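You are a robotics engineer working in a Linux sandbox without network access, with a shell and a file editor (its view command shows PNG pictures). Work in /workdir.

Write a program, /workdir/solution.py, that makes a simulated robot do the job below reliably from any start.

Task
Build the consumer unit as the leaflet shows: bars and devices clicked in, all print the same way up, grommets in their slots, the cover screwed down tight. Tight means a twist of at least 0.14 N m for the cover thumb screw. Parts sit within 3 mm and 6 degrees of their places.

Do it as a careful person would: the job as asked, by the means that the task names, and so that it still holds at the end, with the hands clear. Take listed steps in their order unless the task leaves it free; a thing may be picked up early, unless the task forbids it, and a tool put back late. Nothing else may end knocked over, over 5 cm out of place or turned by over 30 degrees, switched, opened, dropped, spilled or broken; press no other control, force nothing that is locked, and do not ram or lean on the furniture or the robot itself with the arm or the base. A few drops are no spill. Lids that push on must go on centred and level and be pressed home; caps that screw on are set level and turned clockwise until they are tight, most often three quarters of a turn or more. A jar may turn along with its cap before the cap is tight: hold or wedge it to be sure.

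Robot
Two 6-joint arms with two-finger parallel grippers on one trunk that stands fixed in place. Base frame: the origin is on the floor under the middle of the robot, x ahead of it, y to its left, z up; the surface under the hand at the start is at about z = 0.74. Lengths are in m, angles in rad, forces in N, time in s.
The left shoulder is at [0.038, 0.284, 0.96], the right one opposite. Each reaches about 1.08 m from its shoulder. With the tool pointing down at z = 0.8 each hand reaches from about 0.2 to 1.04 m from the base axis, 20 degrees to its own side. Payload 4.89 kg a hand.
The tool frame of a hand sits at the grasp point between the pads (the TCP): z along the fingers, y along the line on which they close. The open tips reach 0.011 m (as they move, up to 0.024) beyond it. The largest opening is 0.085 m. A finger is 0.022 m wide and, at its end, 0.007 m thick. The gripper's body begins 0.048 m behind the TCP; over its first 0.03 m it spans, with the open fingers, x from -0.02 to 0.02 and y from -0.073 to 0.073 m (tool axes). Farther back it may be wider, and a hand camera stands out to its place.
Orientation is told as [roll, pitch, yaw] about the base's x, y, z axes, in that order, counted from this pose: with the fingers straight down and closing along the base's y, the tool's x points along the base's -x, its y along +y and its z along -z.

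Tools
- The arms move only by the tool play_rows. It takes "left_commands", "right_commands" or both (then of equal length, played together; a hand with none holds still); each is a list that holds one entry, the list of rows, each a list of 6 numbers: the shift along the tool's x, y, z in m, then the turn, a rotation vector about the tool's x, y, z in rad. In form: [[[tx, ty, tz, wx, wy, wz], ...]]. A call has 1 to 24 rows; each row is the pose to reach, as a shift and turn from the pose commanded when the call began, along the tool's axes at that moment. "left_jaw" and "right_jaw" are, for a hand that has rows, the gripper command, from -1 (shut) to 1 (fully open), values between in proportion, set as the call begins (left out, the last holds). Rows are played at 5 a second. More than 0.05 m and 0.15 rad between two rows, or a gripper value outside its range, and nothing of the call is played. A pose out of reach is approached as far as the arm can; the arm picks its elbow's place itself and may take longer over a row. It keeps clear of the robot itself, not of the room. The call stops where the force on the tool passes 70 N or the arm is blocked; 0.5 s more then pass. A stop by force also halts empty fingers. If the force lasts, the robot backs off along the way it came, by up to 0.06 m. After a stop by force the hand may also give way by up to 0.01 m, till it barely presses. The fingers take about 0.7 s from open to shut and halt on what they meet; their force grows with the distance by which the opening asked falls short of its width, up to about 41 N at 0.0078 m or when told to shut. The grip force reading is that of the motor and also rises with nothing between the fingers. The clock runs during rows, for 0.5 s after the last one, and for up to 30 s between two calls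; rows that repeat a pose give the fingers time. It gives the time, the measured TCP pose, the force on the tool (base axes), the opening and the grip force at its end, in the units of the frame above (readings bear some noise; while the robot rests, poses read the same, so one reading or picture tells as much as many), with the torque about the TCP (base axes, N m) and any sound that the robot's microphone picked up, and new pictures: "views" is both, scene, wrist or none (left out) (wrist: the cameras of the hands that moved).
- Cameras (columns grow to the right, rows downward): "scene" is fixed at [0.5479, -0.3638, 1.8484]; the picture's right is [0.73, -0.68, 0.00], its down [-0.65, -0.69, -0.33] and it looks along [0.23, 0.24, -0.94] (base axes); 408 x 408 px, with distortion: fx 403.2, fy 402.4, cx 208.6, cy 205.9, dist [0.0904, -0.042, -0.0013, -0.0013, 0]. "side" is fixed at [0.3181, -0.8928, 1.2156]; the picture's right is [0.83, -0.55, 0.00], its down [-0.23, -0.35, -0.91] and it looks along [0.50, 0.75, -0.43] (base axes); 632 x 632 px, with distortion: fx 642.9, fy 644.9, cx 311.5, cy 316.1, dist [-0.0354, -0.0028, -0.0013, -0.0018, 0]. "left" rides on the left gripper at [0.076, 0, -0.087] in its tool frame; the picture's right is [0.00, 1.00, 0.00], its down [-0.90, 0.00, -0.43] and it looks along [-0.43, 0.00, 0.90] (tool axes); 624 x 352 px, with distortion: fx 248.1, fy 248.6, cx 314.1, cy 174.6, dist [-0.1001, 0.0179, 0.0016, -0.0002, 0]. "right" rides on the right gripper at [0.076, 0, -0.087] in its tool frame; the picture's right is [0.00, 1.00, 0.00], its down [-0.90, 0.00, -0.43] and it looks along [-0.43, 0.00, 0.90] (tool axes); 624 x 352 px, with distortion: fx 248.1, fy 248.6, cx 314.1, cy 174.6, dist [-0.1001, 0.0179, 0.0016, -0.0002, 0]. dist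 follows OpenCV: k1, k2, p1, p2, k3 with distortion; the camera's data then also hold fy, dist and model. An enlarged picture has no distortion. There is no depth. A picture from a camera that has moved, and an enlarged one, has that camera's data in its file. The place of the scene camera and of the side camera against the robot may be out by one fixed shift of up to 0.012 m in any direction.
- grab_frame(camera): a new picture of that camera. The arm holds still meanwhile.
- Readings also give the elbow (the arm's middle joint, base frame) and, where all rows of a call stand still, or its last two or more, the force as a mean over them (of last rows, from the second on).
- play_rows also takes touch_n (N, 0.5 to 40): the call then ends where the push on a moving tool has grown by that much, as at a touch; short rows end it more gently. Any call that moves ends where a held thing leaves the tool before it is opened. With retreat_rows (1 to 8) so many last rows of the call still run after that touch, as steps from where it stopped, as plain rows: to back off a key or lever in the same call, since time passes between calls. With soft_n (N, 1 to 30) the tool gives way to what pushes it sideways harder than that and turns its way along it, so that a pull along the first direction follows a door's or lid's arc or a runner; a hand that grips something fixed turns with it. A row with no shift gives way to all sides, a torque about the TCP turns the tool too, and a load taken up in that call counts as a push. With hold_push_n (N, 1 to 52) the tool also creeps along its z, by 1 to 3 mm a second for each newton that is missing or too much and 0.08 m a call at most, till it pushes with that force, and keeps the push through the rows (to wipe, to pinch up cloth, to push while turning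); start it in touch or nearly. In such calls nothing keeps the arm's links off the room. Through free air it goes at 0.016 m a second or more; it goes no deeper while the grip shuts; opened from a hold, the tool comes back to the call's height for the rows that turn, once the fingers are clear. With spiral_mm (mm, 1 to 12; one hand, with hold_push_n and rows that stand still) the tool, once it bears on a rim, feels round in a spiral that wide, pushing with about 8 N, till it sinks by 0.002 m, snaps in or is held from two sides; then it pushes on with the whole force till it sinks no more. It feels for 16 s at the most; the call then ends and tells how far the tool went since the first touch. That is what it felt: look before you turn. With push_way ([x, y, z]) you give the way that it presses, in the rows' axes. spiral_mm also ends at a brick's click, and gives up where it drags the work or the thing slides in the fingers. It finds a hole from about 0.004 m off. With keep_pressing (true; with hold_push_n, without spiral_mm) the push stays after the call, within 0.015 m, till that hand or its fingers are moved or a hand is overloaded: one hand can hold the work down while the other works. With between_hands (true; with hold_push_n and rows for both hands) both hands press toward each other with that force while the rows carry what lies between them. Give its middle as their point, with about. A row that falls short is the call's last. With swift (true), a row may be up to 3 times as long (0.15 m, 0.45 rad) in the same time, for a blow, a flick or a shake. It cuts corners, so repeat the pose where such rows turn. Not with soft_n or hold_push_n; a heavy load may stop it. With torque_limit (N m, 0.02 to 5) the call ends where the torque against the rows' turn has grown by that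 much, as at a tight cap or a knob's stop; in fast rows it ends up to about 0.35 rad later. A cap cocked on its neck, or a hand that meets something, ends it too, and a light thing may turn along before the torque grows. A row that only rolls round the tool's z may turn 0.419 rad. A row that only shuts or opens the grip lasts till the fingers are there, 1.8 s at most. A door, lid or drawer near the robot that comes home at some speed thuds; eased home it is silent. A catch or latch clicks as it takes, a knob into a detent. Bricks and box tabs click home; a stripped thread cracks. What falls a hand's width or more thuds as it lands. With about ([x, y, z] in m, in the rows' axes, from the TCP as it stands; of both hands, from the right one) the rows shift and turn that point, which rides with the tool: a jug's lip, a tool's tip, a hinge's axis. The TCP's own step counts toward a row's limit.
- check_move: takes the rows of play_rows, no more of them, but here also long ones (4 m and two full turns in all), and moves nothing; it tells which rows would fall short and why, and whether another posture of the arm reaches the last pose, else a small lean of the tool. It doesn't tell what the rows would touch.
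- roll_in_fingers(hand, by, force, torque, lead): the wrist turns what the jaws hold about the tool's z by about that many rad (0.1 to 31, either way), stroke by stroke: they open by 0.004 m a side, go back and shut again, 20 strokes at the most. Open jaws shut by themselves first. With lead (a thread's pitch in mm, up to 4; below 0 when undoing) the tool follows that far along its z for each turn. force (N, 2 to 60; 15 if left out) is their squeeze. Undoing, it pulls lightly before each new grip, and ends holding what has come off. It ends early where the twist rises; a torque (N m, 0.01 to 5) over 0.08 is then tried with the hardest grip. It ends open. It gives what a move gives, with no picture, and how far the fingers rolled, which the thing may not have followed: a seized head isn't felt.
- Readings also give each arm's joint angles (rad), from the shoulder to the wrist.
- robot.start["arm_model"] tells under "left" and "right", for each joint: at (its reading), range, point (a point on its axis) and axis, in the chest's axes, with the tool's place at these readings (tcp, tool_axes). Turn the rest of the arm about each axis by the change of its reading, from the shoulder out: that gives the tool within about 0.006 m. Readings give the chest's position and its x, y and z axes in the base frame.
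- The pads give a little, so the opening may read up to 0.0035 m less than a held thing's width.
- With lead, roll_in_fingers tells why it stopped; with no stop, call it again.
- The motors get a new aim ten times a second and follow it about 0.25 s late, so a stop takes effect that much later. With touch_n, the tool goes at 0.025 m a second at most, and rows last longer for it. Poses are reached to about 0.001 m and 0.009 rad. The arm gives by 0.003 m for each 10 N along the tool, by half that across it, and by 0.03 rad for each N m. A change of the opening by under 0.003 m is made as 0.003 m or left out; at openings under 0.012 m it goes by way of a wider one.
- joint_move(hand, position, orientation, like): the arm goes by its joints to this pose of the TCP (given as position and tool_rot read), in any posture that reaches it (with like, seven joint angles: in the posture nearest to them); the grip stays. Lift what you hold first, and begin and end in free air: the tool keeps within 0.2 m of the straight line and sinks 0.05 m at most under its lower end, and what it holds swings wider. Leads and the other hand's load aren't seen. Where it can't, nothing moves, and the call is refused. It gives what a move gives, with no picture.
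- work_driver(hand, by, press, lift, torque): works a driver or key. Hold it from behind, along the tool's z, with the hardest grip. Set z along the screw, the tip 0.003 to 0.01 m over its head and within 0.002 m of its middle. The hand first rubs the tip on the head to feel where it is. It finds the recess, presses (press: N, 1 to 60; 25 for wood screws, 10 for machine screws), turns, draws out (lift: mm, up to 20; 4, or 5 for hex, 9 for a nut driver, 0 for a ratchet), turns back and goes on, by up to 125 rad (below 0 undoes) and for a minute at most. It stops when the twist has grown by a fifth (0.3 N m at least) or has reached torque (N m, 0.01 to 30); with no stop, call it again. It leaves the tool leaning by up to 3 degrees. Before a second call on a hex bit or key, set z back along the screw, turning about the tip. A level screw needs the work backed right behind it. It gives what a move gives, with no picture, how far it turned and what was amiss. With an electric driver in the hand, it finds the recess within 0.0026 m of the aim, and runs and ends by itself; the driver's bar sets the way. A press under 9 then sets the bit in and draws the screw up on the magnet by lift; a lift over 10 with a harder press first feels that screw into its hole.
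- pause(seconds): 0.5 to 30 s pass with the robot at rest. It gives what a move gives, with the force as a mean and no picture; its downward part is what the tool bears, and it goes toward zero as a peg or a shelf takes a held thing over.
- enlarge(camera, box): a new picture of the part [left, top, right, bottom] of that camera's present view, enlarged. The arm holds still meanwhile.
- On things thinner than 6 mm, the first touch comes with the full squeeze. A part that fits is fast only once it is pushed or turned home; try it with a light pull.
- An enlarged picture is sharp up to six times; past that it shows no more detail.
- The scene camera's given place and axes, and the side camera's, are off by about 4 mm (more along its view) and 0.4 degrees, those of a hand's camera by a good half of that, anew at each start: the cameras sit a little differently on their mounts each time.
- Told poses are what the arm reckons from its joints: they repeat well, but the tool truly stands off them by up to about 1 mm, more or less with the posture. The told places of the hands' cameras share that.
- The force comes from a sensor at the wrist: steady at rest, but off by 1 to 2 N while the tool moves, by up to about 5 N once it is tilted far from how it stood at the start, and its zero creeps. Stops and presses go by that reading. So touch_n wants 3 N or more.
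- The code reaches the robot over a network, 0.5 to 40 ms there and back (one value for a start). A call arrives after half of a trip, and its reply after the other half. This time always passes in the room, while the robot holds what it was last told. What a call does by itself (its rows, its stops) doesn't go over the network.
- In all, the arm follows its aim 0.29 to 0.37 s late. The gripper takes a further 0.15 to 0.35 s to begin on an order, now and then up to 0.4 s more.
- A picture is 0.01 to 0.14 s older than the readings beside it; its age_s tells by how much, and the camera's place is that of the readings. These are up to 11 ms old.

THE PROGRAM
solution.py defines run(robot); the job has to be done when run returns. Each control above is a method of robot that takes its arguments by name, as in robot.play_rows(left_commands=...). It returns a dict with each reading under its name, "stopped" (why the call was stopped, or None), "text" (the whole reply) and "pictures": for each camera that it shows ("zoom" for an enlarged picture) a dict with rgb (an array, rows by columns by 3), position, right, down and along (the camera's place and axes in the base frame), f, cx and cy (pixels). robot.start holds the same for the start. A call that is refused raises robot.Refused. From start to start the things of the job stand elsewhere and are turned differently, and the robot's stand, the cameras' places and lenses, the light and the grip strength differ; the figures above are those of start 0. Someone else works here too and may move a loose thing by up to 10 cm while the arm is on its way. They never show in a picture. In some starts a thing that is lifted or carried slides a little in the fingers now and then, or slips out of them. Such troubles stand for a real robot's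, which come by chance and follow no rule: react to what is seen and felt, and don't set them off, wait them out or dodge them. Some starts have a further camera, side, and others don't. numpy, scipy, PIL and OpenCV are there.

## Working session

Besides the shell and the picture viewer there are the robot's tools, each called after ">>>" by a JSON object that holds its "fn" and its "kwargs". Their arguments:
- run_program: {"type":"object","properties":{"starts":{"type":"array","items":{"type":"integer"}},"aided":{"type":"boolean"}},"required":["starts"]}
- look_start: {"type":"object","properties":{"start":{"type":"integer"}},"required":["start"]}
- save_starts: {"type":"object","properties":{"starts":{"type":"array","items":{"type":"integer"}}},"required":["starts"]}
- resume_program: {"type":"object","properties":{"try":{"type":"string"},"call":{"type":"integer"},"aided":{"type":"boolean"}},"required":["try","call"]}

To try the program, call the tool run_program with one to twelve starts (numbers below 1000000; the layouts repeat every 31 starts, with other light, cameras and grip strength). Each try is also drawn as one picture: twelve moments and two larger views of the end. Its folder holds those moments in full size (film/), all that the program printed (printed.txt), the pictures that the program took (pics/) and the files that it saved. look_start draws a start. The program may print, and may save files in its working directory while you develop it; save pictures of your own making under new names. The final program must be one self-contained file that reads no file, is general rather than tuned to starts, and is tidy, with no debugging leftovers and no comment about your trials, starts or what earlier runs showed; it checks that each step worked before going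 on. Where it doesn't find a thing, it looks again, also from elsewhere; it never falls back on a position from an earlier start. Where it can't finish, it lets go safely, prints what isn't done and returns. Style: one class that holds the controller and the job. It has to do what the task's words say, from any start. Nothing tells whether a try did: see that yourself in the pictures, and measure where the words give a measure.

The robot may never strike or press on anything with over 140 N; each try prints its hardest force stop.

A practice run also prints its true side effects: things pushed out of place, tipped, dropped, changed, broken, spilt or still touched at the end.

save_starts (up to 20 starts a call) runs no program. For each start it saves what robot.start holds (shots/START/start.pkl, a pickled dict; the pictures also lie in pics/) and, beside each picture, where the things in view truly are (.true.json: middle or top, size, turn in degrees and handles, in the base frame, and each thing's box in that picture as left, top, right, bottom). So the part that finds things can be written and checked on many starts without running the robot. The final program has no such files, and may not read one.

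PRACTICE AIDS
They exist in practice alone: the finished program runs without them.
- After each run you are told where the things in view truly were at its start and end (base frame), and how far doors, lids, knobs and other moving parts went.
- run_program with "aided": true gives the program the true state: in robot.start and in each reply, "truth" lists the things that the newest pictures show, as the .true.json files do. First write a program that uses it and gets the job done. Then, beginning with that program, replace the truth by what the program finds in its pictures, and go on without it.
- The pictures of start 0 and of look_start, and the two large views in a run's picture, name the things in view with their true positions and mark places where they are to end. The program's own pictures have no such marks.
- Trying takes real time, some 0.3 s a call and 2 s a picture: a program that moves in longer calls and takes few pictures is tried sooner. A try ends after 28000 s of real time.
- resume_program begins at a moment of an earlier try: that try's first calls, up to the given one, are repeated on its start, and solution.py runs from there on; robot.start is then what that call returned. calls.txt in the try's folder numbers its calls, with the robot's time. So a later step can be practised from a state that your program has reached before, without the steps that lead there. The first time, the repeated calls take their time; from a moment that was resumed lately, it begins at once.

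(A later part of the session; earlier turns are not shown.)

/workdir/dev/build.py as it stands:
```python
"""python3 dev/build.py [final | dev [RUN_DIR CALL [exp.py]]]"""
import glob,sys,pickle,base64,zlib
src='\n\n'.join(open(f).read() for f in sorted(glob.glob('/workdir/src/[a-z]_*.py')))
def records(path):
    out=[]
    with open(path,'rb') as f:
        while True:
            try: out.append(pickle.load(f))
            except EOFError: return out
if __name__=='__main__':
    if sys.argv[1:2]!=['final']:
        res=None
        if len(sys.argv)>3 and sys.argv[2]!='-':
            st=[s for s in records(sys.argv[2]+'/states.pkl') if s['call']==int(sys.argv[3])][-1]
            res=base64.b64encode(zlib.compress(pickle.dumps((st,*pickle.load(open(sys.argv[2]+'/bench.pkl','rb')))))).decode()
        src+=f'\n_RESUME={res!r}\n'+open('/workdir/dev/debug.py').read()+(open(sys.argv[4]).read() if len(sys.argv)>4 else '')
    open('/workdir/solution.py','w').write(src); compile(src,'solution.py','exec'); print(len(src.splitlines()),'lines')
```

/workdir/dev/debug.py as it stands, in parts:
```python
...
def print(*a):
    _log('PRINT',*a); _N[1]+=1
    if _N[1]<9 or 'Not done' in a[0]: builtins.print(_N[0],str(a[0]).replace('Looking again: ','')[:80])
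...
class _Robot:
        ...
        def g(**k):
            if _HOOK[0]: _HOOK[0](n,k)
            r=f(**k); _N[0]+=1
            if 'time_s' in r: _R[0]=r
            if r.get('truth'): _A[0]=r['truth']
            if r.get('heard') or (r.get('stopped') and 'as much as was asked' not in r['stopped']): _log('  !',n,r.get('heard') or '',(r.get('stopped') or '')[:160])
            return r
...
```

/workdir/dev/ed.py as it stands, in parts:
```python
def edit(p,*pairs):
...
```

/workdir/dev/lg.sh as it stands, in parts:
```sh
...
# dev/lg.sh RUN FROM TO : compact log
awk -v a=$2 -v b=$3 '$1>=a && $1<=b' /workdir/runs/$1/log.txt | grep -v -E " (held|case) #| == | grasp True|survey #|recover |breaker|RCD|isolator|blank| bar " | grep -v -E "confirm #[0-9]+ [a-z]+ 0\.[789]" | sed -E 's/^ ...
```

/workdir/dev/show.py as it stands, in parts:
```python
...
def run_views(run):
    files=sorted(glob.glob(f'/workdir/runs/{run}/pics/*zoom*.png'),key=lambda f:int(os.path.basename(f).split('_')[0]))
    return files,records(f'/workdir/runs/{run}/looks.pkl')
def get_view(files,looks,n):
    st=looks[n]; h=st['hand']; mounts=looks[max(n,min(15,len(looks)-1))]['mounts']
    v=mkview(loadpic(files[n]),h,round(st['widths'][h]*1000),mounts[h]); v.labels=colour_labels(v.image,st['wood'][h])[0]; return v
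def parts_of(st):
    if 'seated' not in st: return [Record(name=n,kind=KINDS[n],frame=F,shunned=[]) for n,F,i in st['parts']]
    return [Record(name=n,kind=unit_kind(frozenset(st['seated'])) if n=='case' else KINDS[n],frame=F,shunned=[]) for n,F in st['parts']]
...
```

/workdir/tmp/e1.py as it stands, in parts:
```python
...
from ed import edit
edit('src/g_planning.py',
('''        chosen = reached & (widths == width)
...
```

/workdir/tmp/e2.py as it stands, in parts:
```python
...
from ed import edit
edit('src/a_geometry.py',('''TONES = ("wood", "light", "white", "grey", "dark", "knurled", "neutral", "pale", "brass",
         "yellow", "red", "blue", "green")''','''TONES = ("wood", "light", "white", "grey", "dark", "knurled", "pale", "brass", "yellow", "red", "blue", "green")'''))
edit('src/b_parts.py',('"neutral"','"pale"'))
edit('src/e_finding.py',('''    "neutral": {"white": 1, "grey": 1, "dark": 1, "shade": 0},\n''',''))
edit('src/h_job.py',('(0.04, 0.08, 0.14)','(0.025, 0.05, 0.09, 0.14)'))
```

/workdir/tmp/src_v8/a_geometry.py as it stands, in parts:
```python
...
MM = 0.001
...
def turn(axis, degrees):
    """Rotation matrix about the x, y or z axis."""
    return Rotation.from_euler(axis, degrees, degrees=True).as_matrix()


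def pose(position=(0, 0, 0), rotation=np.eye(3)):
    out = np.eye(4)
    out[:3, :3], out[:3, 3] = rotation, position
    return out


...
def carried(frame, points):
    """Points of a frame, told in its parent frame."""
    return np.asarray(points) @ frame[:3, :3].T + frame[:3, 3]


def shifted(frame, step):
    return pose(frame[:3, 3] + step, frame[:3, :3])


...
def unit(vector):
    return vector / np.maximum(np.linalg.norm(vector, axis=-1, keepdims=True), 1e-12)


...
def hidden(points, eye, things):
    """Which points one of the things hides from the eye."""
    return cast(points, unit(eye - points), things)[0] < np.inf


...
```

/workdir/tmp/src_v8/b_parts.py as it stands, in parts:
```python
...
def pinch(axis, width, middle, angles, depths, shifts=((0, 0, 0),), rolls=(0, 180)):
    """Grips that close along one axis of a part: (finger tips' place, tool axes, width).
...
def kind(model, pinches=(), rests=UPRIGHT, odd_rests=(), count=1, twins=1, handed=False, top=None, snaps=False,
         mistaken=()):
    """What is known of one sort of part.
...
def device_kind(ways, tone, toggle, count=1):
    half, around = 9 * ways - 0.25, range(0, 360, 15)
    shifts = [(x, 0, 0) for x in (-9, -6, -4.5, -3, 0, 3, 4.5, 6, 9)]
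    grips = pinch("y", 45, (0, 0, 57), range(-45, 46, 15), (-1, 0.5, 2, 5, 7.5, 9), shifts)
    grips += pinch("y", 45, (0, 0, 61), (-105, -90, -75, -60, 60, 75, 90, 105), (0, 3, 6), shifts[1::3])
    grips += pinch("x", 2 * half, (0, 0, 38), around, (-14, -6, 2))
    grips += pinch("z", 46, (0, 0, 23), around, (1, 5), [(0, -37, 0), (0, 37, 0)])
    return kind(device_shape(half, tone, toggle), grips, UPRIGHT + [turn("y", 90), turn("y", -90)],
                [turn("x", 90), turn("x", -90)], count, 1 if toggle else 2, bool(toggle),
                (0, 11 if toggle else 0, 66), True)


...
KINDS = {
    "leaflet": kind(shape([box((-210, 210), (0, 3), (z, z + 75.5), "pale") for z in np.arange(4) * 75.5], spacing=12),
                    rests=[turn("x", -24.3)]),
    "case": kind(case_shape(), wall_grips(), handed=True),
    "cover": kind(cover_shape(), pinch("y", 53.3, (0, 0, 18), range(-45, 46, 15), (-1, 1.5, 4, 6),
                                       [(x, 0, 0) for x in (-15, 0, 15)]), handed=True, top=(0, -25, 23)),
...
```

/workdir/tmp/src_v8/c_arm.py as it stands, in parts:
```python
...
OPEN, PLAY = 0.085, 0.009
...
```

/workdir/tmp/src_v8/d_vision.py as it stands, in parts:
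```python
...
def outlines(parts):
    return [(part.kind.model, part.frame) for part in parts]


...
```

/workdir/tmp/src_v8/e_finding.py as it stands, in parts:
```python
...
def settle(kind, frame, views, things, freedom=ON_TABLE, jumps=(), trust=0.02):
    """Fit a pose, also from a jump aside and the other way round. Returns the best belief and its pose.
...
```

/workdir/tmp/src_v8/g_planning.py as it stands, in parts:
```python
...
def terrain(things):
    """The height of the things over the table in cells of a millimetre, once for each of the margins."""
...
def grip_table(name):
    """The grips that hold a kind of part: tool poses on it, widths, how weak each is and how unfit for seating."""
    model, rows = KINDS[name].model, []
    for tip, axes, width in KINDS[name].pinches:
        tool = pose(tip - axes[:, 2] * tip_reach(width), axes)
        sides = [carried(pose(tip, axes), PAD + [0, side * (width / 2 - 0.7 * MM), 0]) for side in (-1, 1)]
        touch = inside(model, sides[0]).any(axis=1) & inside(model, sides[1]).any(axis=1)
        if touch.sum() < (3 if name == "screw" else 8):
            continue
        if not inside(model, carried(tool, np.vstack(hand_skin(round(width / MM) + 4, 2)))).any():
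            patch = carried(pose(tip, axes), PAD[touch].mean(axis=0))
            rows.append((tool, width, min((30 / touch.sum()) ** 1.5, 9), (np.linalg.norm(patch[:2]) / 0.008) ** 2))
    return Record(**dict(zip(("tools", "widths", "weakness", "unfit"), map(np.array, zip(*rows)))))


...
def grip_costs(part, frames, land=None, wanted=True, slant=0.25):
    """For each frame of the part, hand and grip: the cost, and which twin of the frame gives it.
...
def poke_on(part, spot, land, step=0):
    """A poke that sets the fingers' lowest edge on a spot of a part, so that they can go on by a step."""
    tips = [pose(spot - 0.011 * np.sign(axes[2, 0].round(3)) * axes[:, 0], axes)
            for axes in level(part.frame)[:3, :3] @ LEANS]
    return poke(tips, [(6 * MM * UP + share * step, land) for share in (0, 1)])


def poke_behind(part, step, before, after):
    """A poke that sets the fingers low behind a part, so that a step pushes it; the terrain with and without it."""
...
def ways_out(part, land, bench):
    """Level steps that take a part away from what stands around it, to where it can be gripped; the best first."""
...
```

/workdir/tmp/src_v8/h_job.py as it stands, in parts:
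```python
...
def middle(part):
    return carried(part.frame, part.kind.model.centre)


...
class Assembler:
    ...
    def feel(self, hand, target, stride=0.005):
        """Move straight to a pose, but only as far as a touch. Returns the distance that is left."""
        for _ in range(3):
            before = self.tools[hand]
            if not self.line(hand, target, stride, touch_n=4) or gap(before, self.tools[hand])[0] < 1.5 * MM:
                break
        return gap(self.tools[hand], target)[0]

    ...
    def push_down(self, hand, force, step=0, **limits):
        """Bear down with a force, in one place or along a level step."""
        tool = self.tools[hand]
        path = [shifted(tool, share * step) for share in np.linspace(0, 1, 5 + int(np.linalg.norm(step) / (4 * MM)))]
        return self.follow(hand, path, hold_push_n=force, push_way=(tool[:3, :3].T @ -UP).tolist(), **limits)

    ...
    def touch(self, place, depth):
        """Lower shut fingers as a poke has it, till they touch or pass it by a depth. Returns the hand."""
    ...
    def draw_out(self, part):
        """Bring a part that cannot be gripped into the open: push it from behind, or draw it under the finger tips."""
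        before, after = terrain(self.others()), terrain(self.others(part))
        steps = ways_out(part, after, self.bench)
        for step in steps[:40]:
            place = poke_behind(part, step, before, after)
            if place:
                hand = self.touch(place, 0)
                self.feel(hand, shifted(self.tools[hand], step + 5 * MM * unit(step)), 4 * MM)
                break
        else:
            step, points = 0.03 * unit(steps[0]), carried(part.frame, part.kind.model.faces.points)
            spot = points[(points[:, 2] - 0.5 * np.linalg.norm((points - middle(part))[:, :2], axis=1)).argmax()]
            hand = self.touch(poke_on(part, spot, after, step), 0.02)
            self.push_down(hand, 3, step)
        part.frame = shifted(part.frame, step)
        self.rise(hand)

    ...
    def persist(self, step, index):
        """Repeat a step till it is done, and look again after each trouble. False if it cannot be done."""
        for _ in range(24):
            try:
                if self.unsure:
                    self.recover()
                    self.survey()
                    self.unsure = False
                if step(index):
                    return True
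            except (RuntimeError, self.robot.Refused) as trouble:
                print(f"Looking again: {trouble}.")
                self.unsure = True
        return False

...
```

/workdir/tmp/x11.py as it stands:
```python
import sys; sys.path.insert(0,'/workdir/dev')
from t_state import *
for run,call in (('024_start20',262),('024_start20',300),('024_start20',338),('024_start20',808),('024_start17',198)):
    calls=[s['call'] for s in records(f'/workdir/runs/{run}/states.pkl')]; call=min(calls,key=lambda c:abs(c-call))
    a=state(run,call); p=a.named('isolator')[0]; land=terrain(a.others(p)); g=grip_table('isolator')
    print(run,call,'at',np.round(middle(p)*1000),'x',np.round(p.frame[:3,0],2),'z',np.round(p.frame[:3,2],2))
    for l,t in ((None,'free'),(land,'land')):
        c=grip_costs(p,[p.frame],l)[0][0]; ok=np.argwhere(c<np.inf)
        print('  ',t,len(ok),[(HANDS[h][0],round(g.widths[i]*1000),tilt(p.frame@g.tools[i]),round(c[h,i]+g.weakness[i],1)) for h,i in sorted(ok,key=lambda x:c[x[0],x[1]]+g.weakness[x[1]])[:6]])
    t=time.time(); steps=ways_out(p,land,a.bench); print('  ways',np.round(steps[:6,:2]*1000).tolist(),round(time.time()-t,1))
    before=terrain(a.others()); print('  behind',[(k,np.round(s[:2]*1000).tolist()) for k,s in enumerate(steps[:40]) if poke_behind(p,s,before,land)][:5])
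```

View /workdir/tmp/v.png

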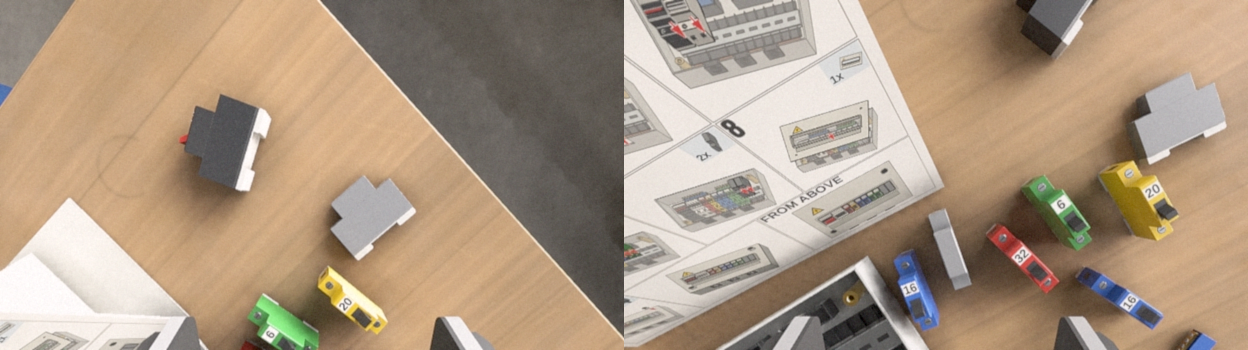

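```bash
cd /workdir && cat > tmp/x12.py <<'EOF'
import sys; sys.path.insert(0,'/workdir/dev')
from t_state import *
land=terrain([])
for name in ('isolator','blank','red breaker','blue bar','grommet','screw','cover'):
    k=KINDS[name]; p=Record(name=name,kind=k,shunned=[]); g=grip_table(name); print(name,len(g.tools))
    for r,rest in enumerate(k.rests[:2]):
        out=[]
        for d in (0.93,0.97,1.0,1.02,1.04,1.06):
            fr=[pose((0.06+d,-0.42,0),turn('z',y))@shifted(rest,-carried(rest,k.model.centre)*[1,1,0]) for y in range(0,360,10)]
            c=(grip_costs(p,fr,land)[0]+g.weakness).min(axis=(1,2)); out.append(f'{d}:{(c<np.inf).mean():.2f}')
        print('  rest',r,*out)
EOF
python3 tmp/x12.py; cat > tmp/e3.py <<'EOF'
import sys; sys.path.insert(0,'/workdir/dev')
from ed import edit
edit('src/b_parts.py',('''    grips += pinch("x", 2 * half,''','''    grips += pinch("y", 80, (0, 0, 28), [*range(30, 151, 15), *range(-150, -29, 15)], (-2, 3), shifts[1::3])
    grips += pinch("x", 2 * half,'''))
edit('src/g_planning.py',('''            rows.append((tool, width, min((30 / touch.sum()) ** 1.5, 9), (np.linalg.norm(patch[:2]) / 0.008) ** 2))
''','''            weakness = min((30 / touch.sum()) ** 1.5, 9) + 8 * (width + PLAY > OPEN)
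            rows.append((tool, width, weakness, (np.linalg.norm(patch[:2]) / 0.008) ** 2))
'''))
EOF
python3 tmp/e3.py; python3 tmp/x12.py | head -9; python3 tmp/x11.py | grep -A1 -E "^024|free" | grep -E "^024|land"
```

```text
isolator 780
  rest 0 0.93:1.00 0.97:1.00 1.0:1.00 1.02:1.00 1.04:1.00 1.06:0.83
  rest 1 0.93:0.97 0.97:0.92 1.0:0.86 1.02:0.83 1.04:0.81 1.06:0.69
blank 872
  rest 0 0.93:1.00 0.97:1.00 1.0:1.00 1.02:1.00 1.04:1.00 1.06:0.83
  rest 1 0.93:1.00 0.97:0.86 1.0:0.81 1.02:0.78 1.04:0.69 1.06:0.47
red breaker 868
  rest 0 0.93:1.00 0.97:1.00 1.0:1.00 1.02:1.00 1.04:1.00 1.06:0.83
  rest 1 0.93:1.00 0.97:0.92 1.0:0.83 1.02:0.81 1.04:0.72 1.06:0.47
blue bar 716
  rest 0 0.93:1.00 0.97:1.00 1.0:1.00 1.02:1.00 1.04:0.89 1.06:0.67
  rest 1 0.93:1.00 0.97:1.00 1.0:1.00 1.02:0.94 1.04:0.50 1.06:0.28
grommet 674
  rest 0 0.93:1.00 0.97:1.00 1.0:1.00 1.02:1.00 1.04:0.89 1.06:0.67
  rest 1 0.93:1.00 0.97:1.00 1.0:1.00 1.02:0.94 1.04:0.61 1.06:0.31
screw 180
  rest 0 0.93:1.00 0.97:1.00 1.0:1.00 1.02:1.00 1.04:0.89 1.06:0.53
cover 60
  rest 0 0.93:0.83 0.97:0.72 1.0:0.56 1.02:0.39 1.04:0.28 1.06:0.00
isolator 996
  rest 0 0.93:1.00 0.97:1.00 1.0:1.00 1.02:1.00 1.04:1.00 1.06:0.83
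  rest 1 0.93:1.00 0.97:1.00 1.0:1.00 1.02:1.00 1.04:1.00 1.06:0.86
blank 1076
  rest 0 0.93:1.00 0.97:1.00 1.0:1.00 1.02:1.00 1.04:1.00 1.06:0.83
  rest 1 0.93:1.00 0.97:1.00 1.0:1.00 1.02:1.00 1.04:0.92 1.06:0.61
red breaker 1072
  rest 0 0.93:1.00 0.97:1.00 1.0:1.00 1.02:1.00 1.04:1.00 1.06:0.83
  rest 1 0.93:1.00 0.97:1.00 1.0:1.00 1.02:1.00 1.04:0.94 1.06:0.61
024_start20 262 at [1074. -405.  758.] x [0. 0. 1.] z [ 0.9   0.43 -0.  ]
   land 23 [('r', 80, 30, np.float64(9.1)), ('r', 80, 30, np.float64(9.1)), ('r', 80, 30, np.float64(9.2)), ('r', 80, 30, np.float64(9.2)), ('r', 80, 30, np.float64(9.2)), ('r', 80, 30, np.float64(9.3))]
024_start20 300 at [1050. -337.  758.] x [ 0. -0.  1.] z [ 0.98  0.21 -0.  ]
   land 15 [('r', 80, 30, np.float64(8.9)), ('r', 80, 30, np.float64(8.9)), ('r', 80, 30, np.float64(9.0)), ('r', 80, 30, np.float64(9.0)), ('r', 80, 30, np.float64(9.0)), ('r', 80, 30, np.float64(9.2))]
024_start20 338 at [1036. -321.  758.] x [ 0. -0.  1.] z [ 0.99  0.15 -0.  ]
   land 18 [('r', 80, -15, np.float64(9.0)), ('r', 80, -15, np.float64(9.0)), ('r', 80, -15, np.float64(9.0)), ('r', 80, -15, np.float64(9.1)), ('r', 80, -15, np.float64(9.1)), ('r', 80, -15, np.float64(9.3))]
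024_start20 808 at [1036. -381.  758.] x [0. 0. 1.] z [ 0.81  0.58 -0.  ]
   land 30 [('r', 46, 30, np.float64(1.4)), ('r', 46, 30, np.float64(1.7)), ('r', 46, -30, np.float64(1.8)), ('r', 46, 45, np.float64(2.0)), ('r', 46, -30, np.float64(2.1)), ('r', 46, 45, np.float64(3.2))]
024_start17 198 at [1047. -308.  758.] x [0. 0. 1.] z [ 0.9   0.44 -0.  ]
   land 24 [('r', 80, 30, np.float64(9.0)), ('r', 80, 30, np.float64(9.0)), ('r', 80, 30, np.float64(9.0)), ('r', 80, 30, np.float64(9.0)), ('r', 80, 30, np.float64(9.1)), ('r', 80, 30, np.float64(9.2))]
```

```bash
cd /workdir && cat > tmp/e4.py <<'EOF'
import sys; sys.path.insert(0,'/workdir/dev')
from ed import edit
edit('src/h_job.py',(('        steps = ways_out(part, after','        part.frame = shifted(part.frame, step)'),'''        steps, points = ways_out(part, after, self.bench), carried(part.frame, part.kind.model.faces.points)
        summit = points[(points[:, 2] - 0.5 * np.linalg.norm((points - middle(part))[:, :2], axis=1)).argmax()]
        drag = 0.03 * unit(steps[0])
        on_top = poke_on(part, summit, after, drag)
        for step in steps[:12 if on_top and part.kind.model.radius > 0.04 else 40]:
            behind = poke_behind(part, step, before, after)
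            if behind:
                hand = self.touch(behind, 0)
                self.feel(hand, shifted(self.tools[hand], step + 5 * MM * unit(step)), 4 * MM)
                break
        else:
            hand, step = self.touch(on_top, 0.02), drag
            self.push_down(hand, 3, step)
'''))
EOF
python3 tmp/e4.py; f(){ awk -v a=$2 -v b=$3 '$1>=a && $1<=b' runs/024_start$1/log.txt | grep -v " == " | sed -E 's/^ *([0-9]+) +[0-9]+ +/\1 /; s/Looking again: //' | cut -c1-150; echo; }; f 134 60 260 | grep -v -E "^[0-9]+ (held|case)" | head -60
```

```text
64 confirm #14 stand 0.6 
64 confirm #14 grommet 0.51 [0.8 -0.5 -0.0][-0.0 -0.0 -2.6]
64 confirm #14 screw 0.56 [-0.0 -0.9 -0.4][2.8 0.0 0.0]
64 confirm #14 screw 0.49 [0.0 -0.7 1.7][-3.1 0.0 -0.0]
73 search grommet 0.025 0.64 [628.1 162.8 738.4][-0.6 -0.5 -71.9] 6 s
73 hunt #28..32 grommet last [628.0 162.2 754.0] True 25 s ['[738.4 -10.5 740.0][-0.0 -0.0 -91.1]', '[733.0 159.2 740.0][0.0 -0.0 139.7]', '[628.1 162
73 confirm #14 screw 0.56 
73 confirm #14 screw 0.49 
82 search screw 0.025 0.45 [770.3 -122.9 799.2][-48.9 -11.0 -42.5] 7 s
82 search screw 0.05 0.42 [781.4 -131.9 787.9][-69.5 -23.8 92.2] 6 s
82 search screw 0.09 0.71 [718.1 262.3 744.1][43.7 -11.5 23.3] 5 s
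82 hunt #32..36 screw last [684.7 -2.0 749.9] True 37 s ['[685.5 -1.7 749.9][-21.0 88.2 21.0]', '[718.1 262.3 744.1][43.7 -11.5 23.3]']
82 confirm #14 screw 0.56 
82 confirm #14 screw 0.46 [0.6 -3.3 2.7][0.7 1.3 1.5]
91 search screw 0.025 0.59 [713.6 257.5 750.0][75.0 57.6 47.9] 17 s
91 search screw 0.05 0.6 [713.6 257.5 750.1][74.0 58.7 46.1] 8 s
91 search screw 0.09 0.59 [713.4 257.5 749.4][47.3 83.9 14.4] 6 s
91 search screw 0.14 0.59 [713.8 257.4 750.1][66.8 62.5 38.7] 7 s
91 hunt #36..40 screw last [713.1 256.9 749.9] True 59 s ['[685.5 -1.7 749.9][-21.1 88.2 21.1]', '[713.6 257.5 750.1][74.0 58.7 46.1]']
91 survey #14 180 s; missing [] case ['[860.1 -13.1 740.0][0.0 0.0 -93.7]']
91 move blue bar right w 25 tilt 0 > 0 cost 20.6  from [692.2 -82.0 747.0] tip [0.0 4.0 12.3]
94 confirm #40 blue bar 0.86 [0.4 -0.0 2.4][0.0 -0.1 0.0]
97 confirm #41 blue bar 0.88 
100 grasp True w 0.0249 F [0.9, 0.3, 0.4]
107 feel calls 2 off [-0.0 0.2 1.7] F [0.0, 0.2, 0.8]
109 move blue bar left w 56 tilt -30 > 60 cost 11.9  from [649.9 -111.4 747.0] tip [0.0 0.9 13.5]
112 confirm #43 blue bar 0.84 
115 confirm #44 blue bar -0.18 
115 PRINT the blue bar is not where it was.
147 confirm #45 blue bar -0.22 
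147 confirm #45 grommet 0.52 
147 confirm #45 grommet 0.56 
147 confirm #45 screw 0.49 
147 confirm #45 blue bar 0.59 
155 search blue bar 0.025 0.85 [680.7 -59.6 746.7][36.6 -103.1 -103.3] 9 s
155 hunt #59..63 blue bar last [642.9 -102.9 747.0] True 25 s ['[680.7 -59.6 746.7][36.6 -103.1 -103.3]']
155 confirm #45 grommet 0.53 
155 confirm #45 grommet 0.52 
163 search grommet 0.025 0.42 [812.9 -125.7 767.3][-34.8 -80.6 28.3] 8 s
163 hunt #63..67 grommet last [738.7 -9.3 754.0] True 21 s ['[733.9 159.9 740.0][-0.0 0.0 142.5]', '[738.7 -9.3 740.0][-0.0 -0.0 90.4]', '[627.3 163.8
163 confirm #45 grommet 0.53 
163 confirm #45 grommet 0.51 [1.4 1.8 -0.0][-0.0 -0.0 -0.2]
172 search grommet 0.025 0.69 [627.7 163.2 738.5][-0.1 1.6 -71.8] 7 s
172 hunt #67..71 grommet last [629.2 162.7 752.4] True 25 s ['[733.9 159.9 740.0][-0.0 0.0 142.6]', '[738.7 -9.3 740.0][-0.0 -0.0 90.4]', '[627.7 163.
172 confirm #45 screw 0.5 
180 search screw 0.025 0.62 [713.8 257.5 748.8][77.2 57.2 50.6] 6 s
180 search screw 0.05 0.62 [713.7 257.3 748.9][75.3 60.4 49.6] 7 s
180 hunt #71..75 screw last [713.2 257.4 750.1] True 27 s ['[686.6 -2.1 749.9][-22.8 87.9 22.8]', '[713.7 257.3 748.9][75.3 60.4 49.6]']
180 survey #45 149 s; missing [] case ['[860.4 -13.0 740.0][0.0 0.0 -93.8]']
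180 move blue bar right w 56 tilt 16 > 15 cost 21.2  from [680.7 -59.6 746.7] tip [0.0 1.0 12.7]
183 confirm #75 blue bar 0.85 
186 confirm #76 blue bar 0.87 
189 grasp True w 0.056 F [0.2, 0.7, -0.5]
197 move blue bar left w 56 tilt -30 > 60 cost 11.9  from [645.0 -51.3 747.0] tip [0.0 0.9 13.5]
200 confirm #78 blue bar 0.88 
203 confirm #79 blue bar 0.55 
206 grasp True w 0.056 F [1.5, 0.1, 0.4]
214 feel calls 2 off [0.3 0.1 2.0] F [2.7, -1.5, 1.7]
216 move blue bar left w 56 tilt 15 > 15 cost 2.9 final from [654.0 270.0 740.0] tip [0.0 -3.3 12.0]
218 confirm #81 blue bar 0.06 
```

```bash
cd /workdir && f(){ awk -v a=$2 -v b=$3 '$1>=a && $1<=b' runs/024_start$1/log.txt | grep -v " == " | sed -E 's/^ *([0-9]+) +[0-9]+ +/\1 /; s/Looking again: //' | cut -c1-150; echo; }; f 23 405 485; f 22 675 735 | head -14; f 132 678 722; f 20 1200 1250
```

```text
406 feel calls 2 off [0.3 0.0 4.3] F [0.8, -1.1, 1.3]
407 ! play_rows snap 
407 push 20  [-0.2 -0.1 -1.4] F [-5.0, -0.4, 18.6] w 0.0448
411 case #92 0.8 754 [0.3 0.1 -0.8][0.0 -0.0 -0.0]
411 misfit [0.1 0.0 0.7][0.3 -0.1 -1.0] snapped True
411 move blank right w 45 tilt 45 > -45 cost 9.2 final from [665.6 -290.9 748.8] tip [-3.7 0.0 51.7]
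413 confirm #93 blank 0.94 
416 confirm #94 blank 0.91 
419 grasp True w 0.0448 F [0.6, 0.7, -0.1]
423 held #95 0.38 [-1.6 0.1 -4.3][0.0 3.7 0.0]
423 case #95 0.69 388 [0.0 -0.0 -1.2][-0.0 -0.0 0.0]
426 feel calls 2 off [0.2 -0.5 48.1] F [0.8, -1.1, 1.4]
426 PRINT the blank met something over its seat.
426 recover blank w 0.0451 at [873.8 -49.6 837.9]
432 held #96 0.32 [6.9 0.2 1.2][0.1 1.3 -0.0]
435 feel calls 1 off [-0.7 0.3 1.4] F [-0.3, -0.6, 4.1]
469 survey #97 44 s; missing [] case ['[883.8 51.3 740.0][0.0 -0.0 -95.3]']
469 move blank right w 45 tilt -30 > 60 cost 7.5 final from [789.2 -334.4 748.8] tip [-0.8 0.0 58.0]
471 confirm #111 blank 0.94 
474 confirm #112 blank 0.9 
477 grasp True w 0.0451 F [1.4, -0.8, 0.8]
481 held #113 0.62 [-0.8 -0.3 -0.0][0.1 0.5 0.1]
481 case #113 0.78 367 [0.4 -0.5 -0.8][0.0 -0.0 -0.0]
484 held #114 0.68 [-0.1 -0.2 -0.7][0.0 -0.1 0.1]
484 case #114 0.74 272 [0.1 0.3 -1.0][0.0 0.0 -0.1]

676 case #164 0.73 253 [0.5 0.2 0.2][0.1 0.0 0.0]
677 draw_out screw at [726.6 -80.1 749.9]
684 to [683.2 -55.1 749.9]
684 PRINT there was no way to take the screw.
716 confirm #165 screw -0.16 
716 confirm #165 screw 0.59 
716 hunt #179..179 screw last [683.2 -55.1 749.9] True 0 s ['[703.9 -64.4 749.9][-105.5 36.2 105.5]']
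716 survey #165 42 s; missing [] case ['[835.4 54.0 740.0][0.0 -0.0 -98.5]']
716 move screw right w 20 tilt -45 > 45 cost 17.2 final from [703.9 -64.4 749.9] tip [1.1 0.0 7.1]
718 confirm #179 screw 0.59 [0.0 -0.1 0.0][-2.6 -0.0 -0.0]
721 confirm #180 screw 0.56 
724 grasp True w 0.0195 F [0.1, 1.4, -1.1]
728 held #181 0.79 [-0.2 0.1 -4.7][0.0 0.2 -0.0]
728 case #181 0.82 336 [2.0 -0.9 -0.1][-0.0 -0.0 0.1]
678 case #166 0.62 256 [0.1 0.0 0.4][0.1 0.0 0.1]
679 move screw left w 20 tilt -45 > 45 cost 17.4 final from [675.8 326.7 749.9] tip [1.1 0.0 7.1]
682 confirm #167 screw 0.75 [-0.0 1.7 1.3][1.1 0.0 0.0]
685 confirm #168 screw 0.0 
685 PRINT the screw is not where it was.
717 survey #169 42 s; missing [] case ['[804.0 62.1 740.0][-0.0 -0.0 -90.2]']
717 move screw left w 20 tilt 45 > -45 cost 18.4 final from [676.3 323.7 749.9] tip [1.1 0.0 7.1]
720 confirm #183 screw 0.68 

1202 ! roll_in_fingers  the twist at the wrist rose to the torque asked for
1202 roll 18.8 True z [85.4 85.2] w 0.0293 stopped: the twist at the wrist rose to the torque asked for
1204 case #354 0.69 320 [0.4 0.0 0.1][0.0 -0.1 0.1]
1205 move screw right w 20 tilt -45 > 45 cost 17.1 final from [665.2 -288.3 749.9] tip [1.1 0.0 7.1]
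1208 confirm #355 screw 0.8 [-0.0 2.1 1.2][-0.5 0.0 -0.0]
1211 confirm #356 screw 0.74 
1214 PRINT the fingers did not get hold of the screw.
1247 confirm #357 screw -0.18 
1247 hunt #371..371 screw last [662.9 -287.1 749.9] True 0 s ['[677.3 -277.0 749.9][-112.2 27.0 112.2]']
1247 survey #357 45 s; missing [] case ['[818.5 24.7 740.0][0.0 -0.0 -87.6]']
1247 move screw right w 20 tilt -45 > 45 cost 17.2 final from [677.3 -277.0 749.9] tip [1.1 0.0 7.1]
1249 confirm #371 screw 0.57 [0.0 -0.5 1.4][-0.2 -0.0 -0.0]
```

```bash
cd /workdir && python3 dev/show.py 024_start132 167 168 && cp tmp/v.png tmp/v1.png && python3 dev/show.py 024_start134 43 44 80 81 && python3 -c "
from PIL import Image
a,b=Image.open('tmp/v1.png'),Image.open('tmp/v.png'); c=Image.new('RGB',(max(a.width,b.width),a.height+b.height)); c.paste(a,(0,0)); c.paste(b,(0,a.height)); c.save('tmp/v.png'); print(c.size)"; awk '$1>=216 && $1<=275' runs/024_start134/log.txt | grep -E "bar" | cut -c1-150
```

```text
(1248, 1050)
 216    478 ==  0 blue bar real 770
 216    478 move blue bar left w 56 tilt 15 > 15 cost 2.9 final from [654.0 270.0 740.0] tip [0.0 -3.3 12.0]
 218    481  confirm #81 blue bar 0.06 
 218    481 PRINT Looking again: the blue bar is not where it was.
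 249    520  confirm #82 blue bar 0.05 
 258    542   search blue bar 0.025 0.59 [658.6 264.6 740.2][-1.0 -0.2 40.4] 6 s
 258    542   search blue bar 0.05 0.59 [658.7 264.6 740.1][-1.0 -0.5 40.3] 8 s
 258    542   search blue bar 0.09 0.59 [658.8 264.7 740.2][-0.6 -1.0 40.4] 9 s
 258    542   search blue bar 0.14 0.59 [658.7 264.6 740.1][-1.0 -0.4 40.4] 7 s
 258    542  hunt #96..100 blue bar last [654.0 270.0 752.3] True 47 s ['[658.7 264.6 740.1][-1.0 -0.5 40.3]']
 258    542 ==  0 blue bar real 865
 258    542 move blue bar left w 56 tilt 14 > 15 cost 2.9 final from [658.7 264.6 740.1] tip [0.0 -3.3 12.0]
 260    571  confirm #100 blue bar 0.75 
 263    576  confirm #101 blue bar 0.75 
```

View /workdir/tmp/v.png

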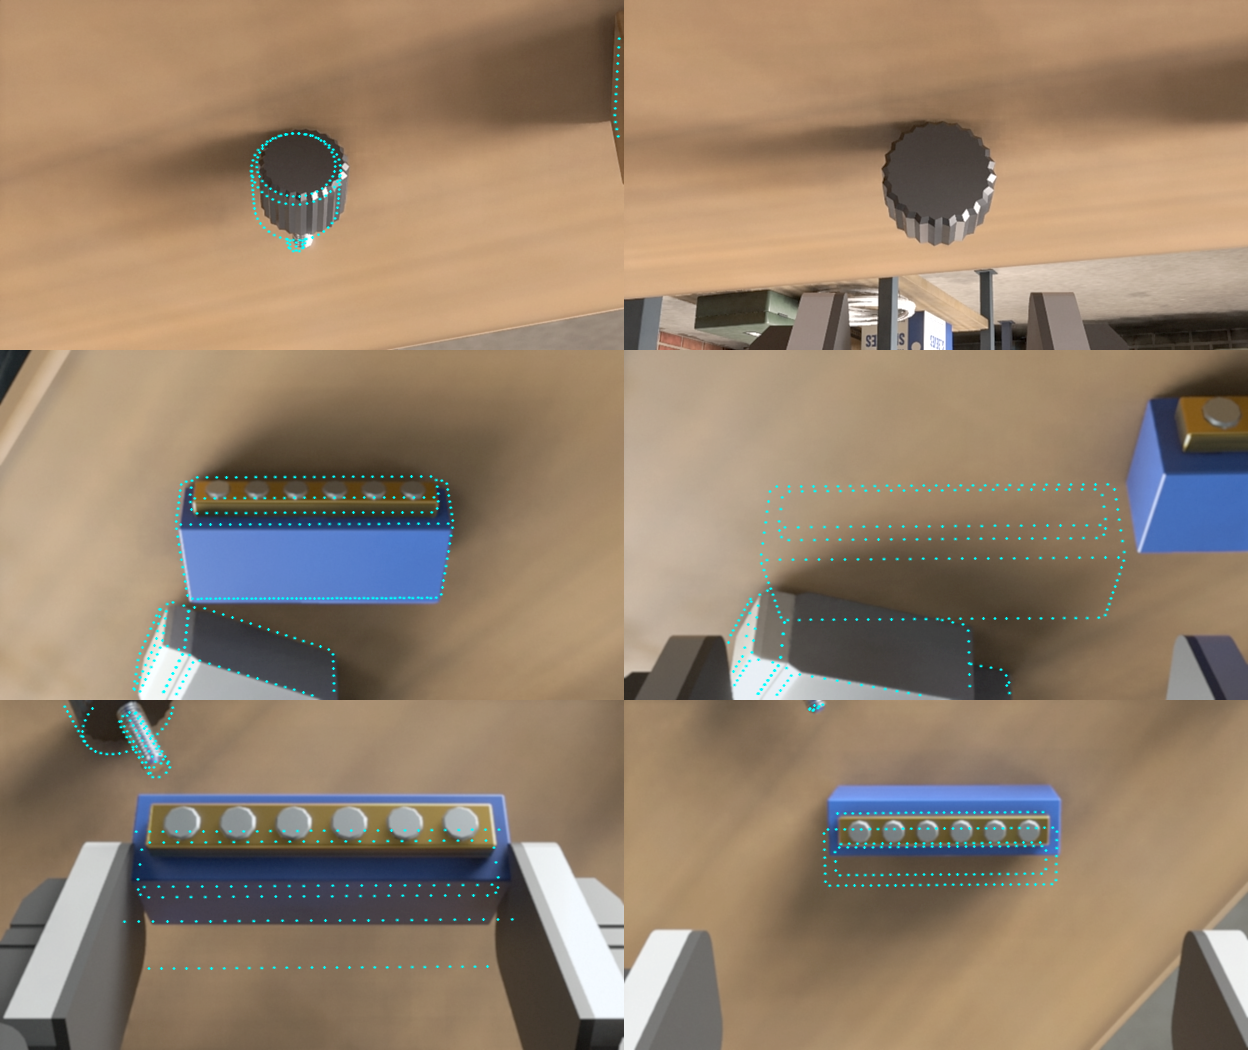

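```bash
cd /workdir && cat > tmp/e5.py <<'EOF'
import sys; sys.path.insert(0,'/workdir/dev')
from ed import edit
edit('src/a_geometry.py',('things)[0] < np.inf\n','things)[0] < np.linalg.norm(eye - points, axis=1)\n'))
EOF
python3 tmp/e5.py; grep -n -A3 "^def hidden" src/a_geometry.py; cat > tmp/x13.py <<'EOF'
import sys; sys.path.insert(0,'/workdir/dev')
from show import *
files,looks=run_views('024_start132'); v=get_view(files,looks,168); P=parts_of(looks[168]); p=min([p for p in P if p.name=='screw'],key=lambda p:abs(p.frame[1,3]-.325))
print(settle(p.kind,p.frame,[v],outlines([q for q in P if q is not p]),trust=.3)[0])
EOF
python3 tmp/x13.py; python3 dev/build.py; awk 'length>120' src/*.py; rm -rf runs/020* runs/021*
```

```text
151:def hidden(points, eye, things):
152-    """Which points one of the things hides from the eye."""
153-    return cast(points, unit(eye - points), things)[0] < np.linalg.norm(eye - points, axis=1)
154-
0.7423108718774027
2087 lines
```

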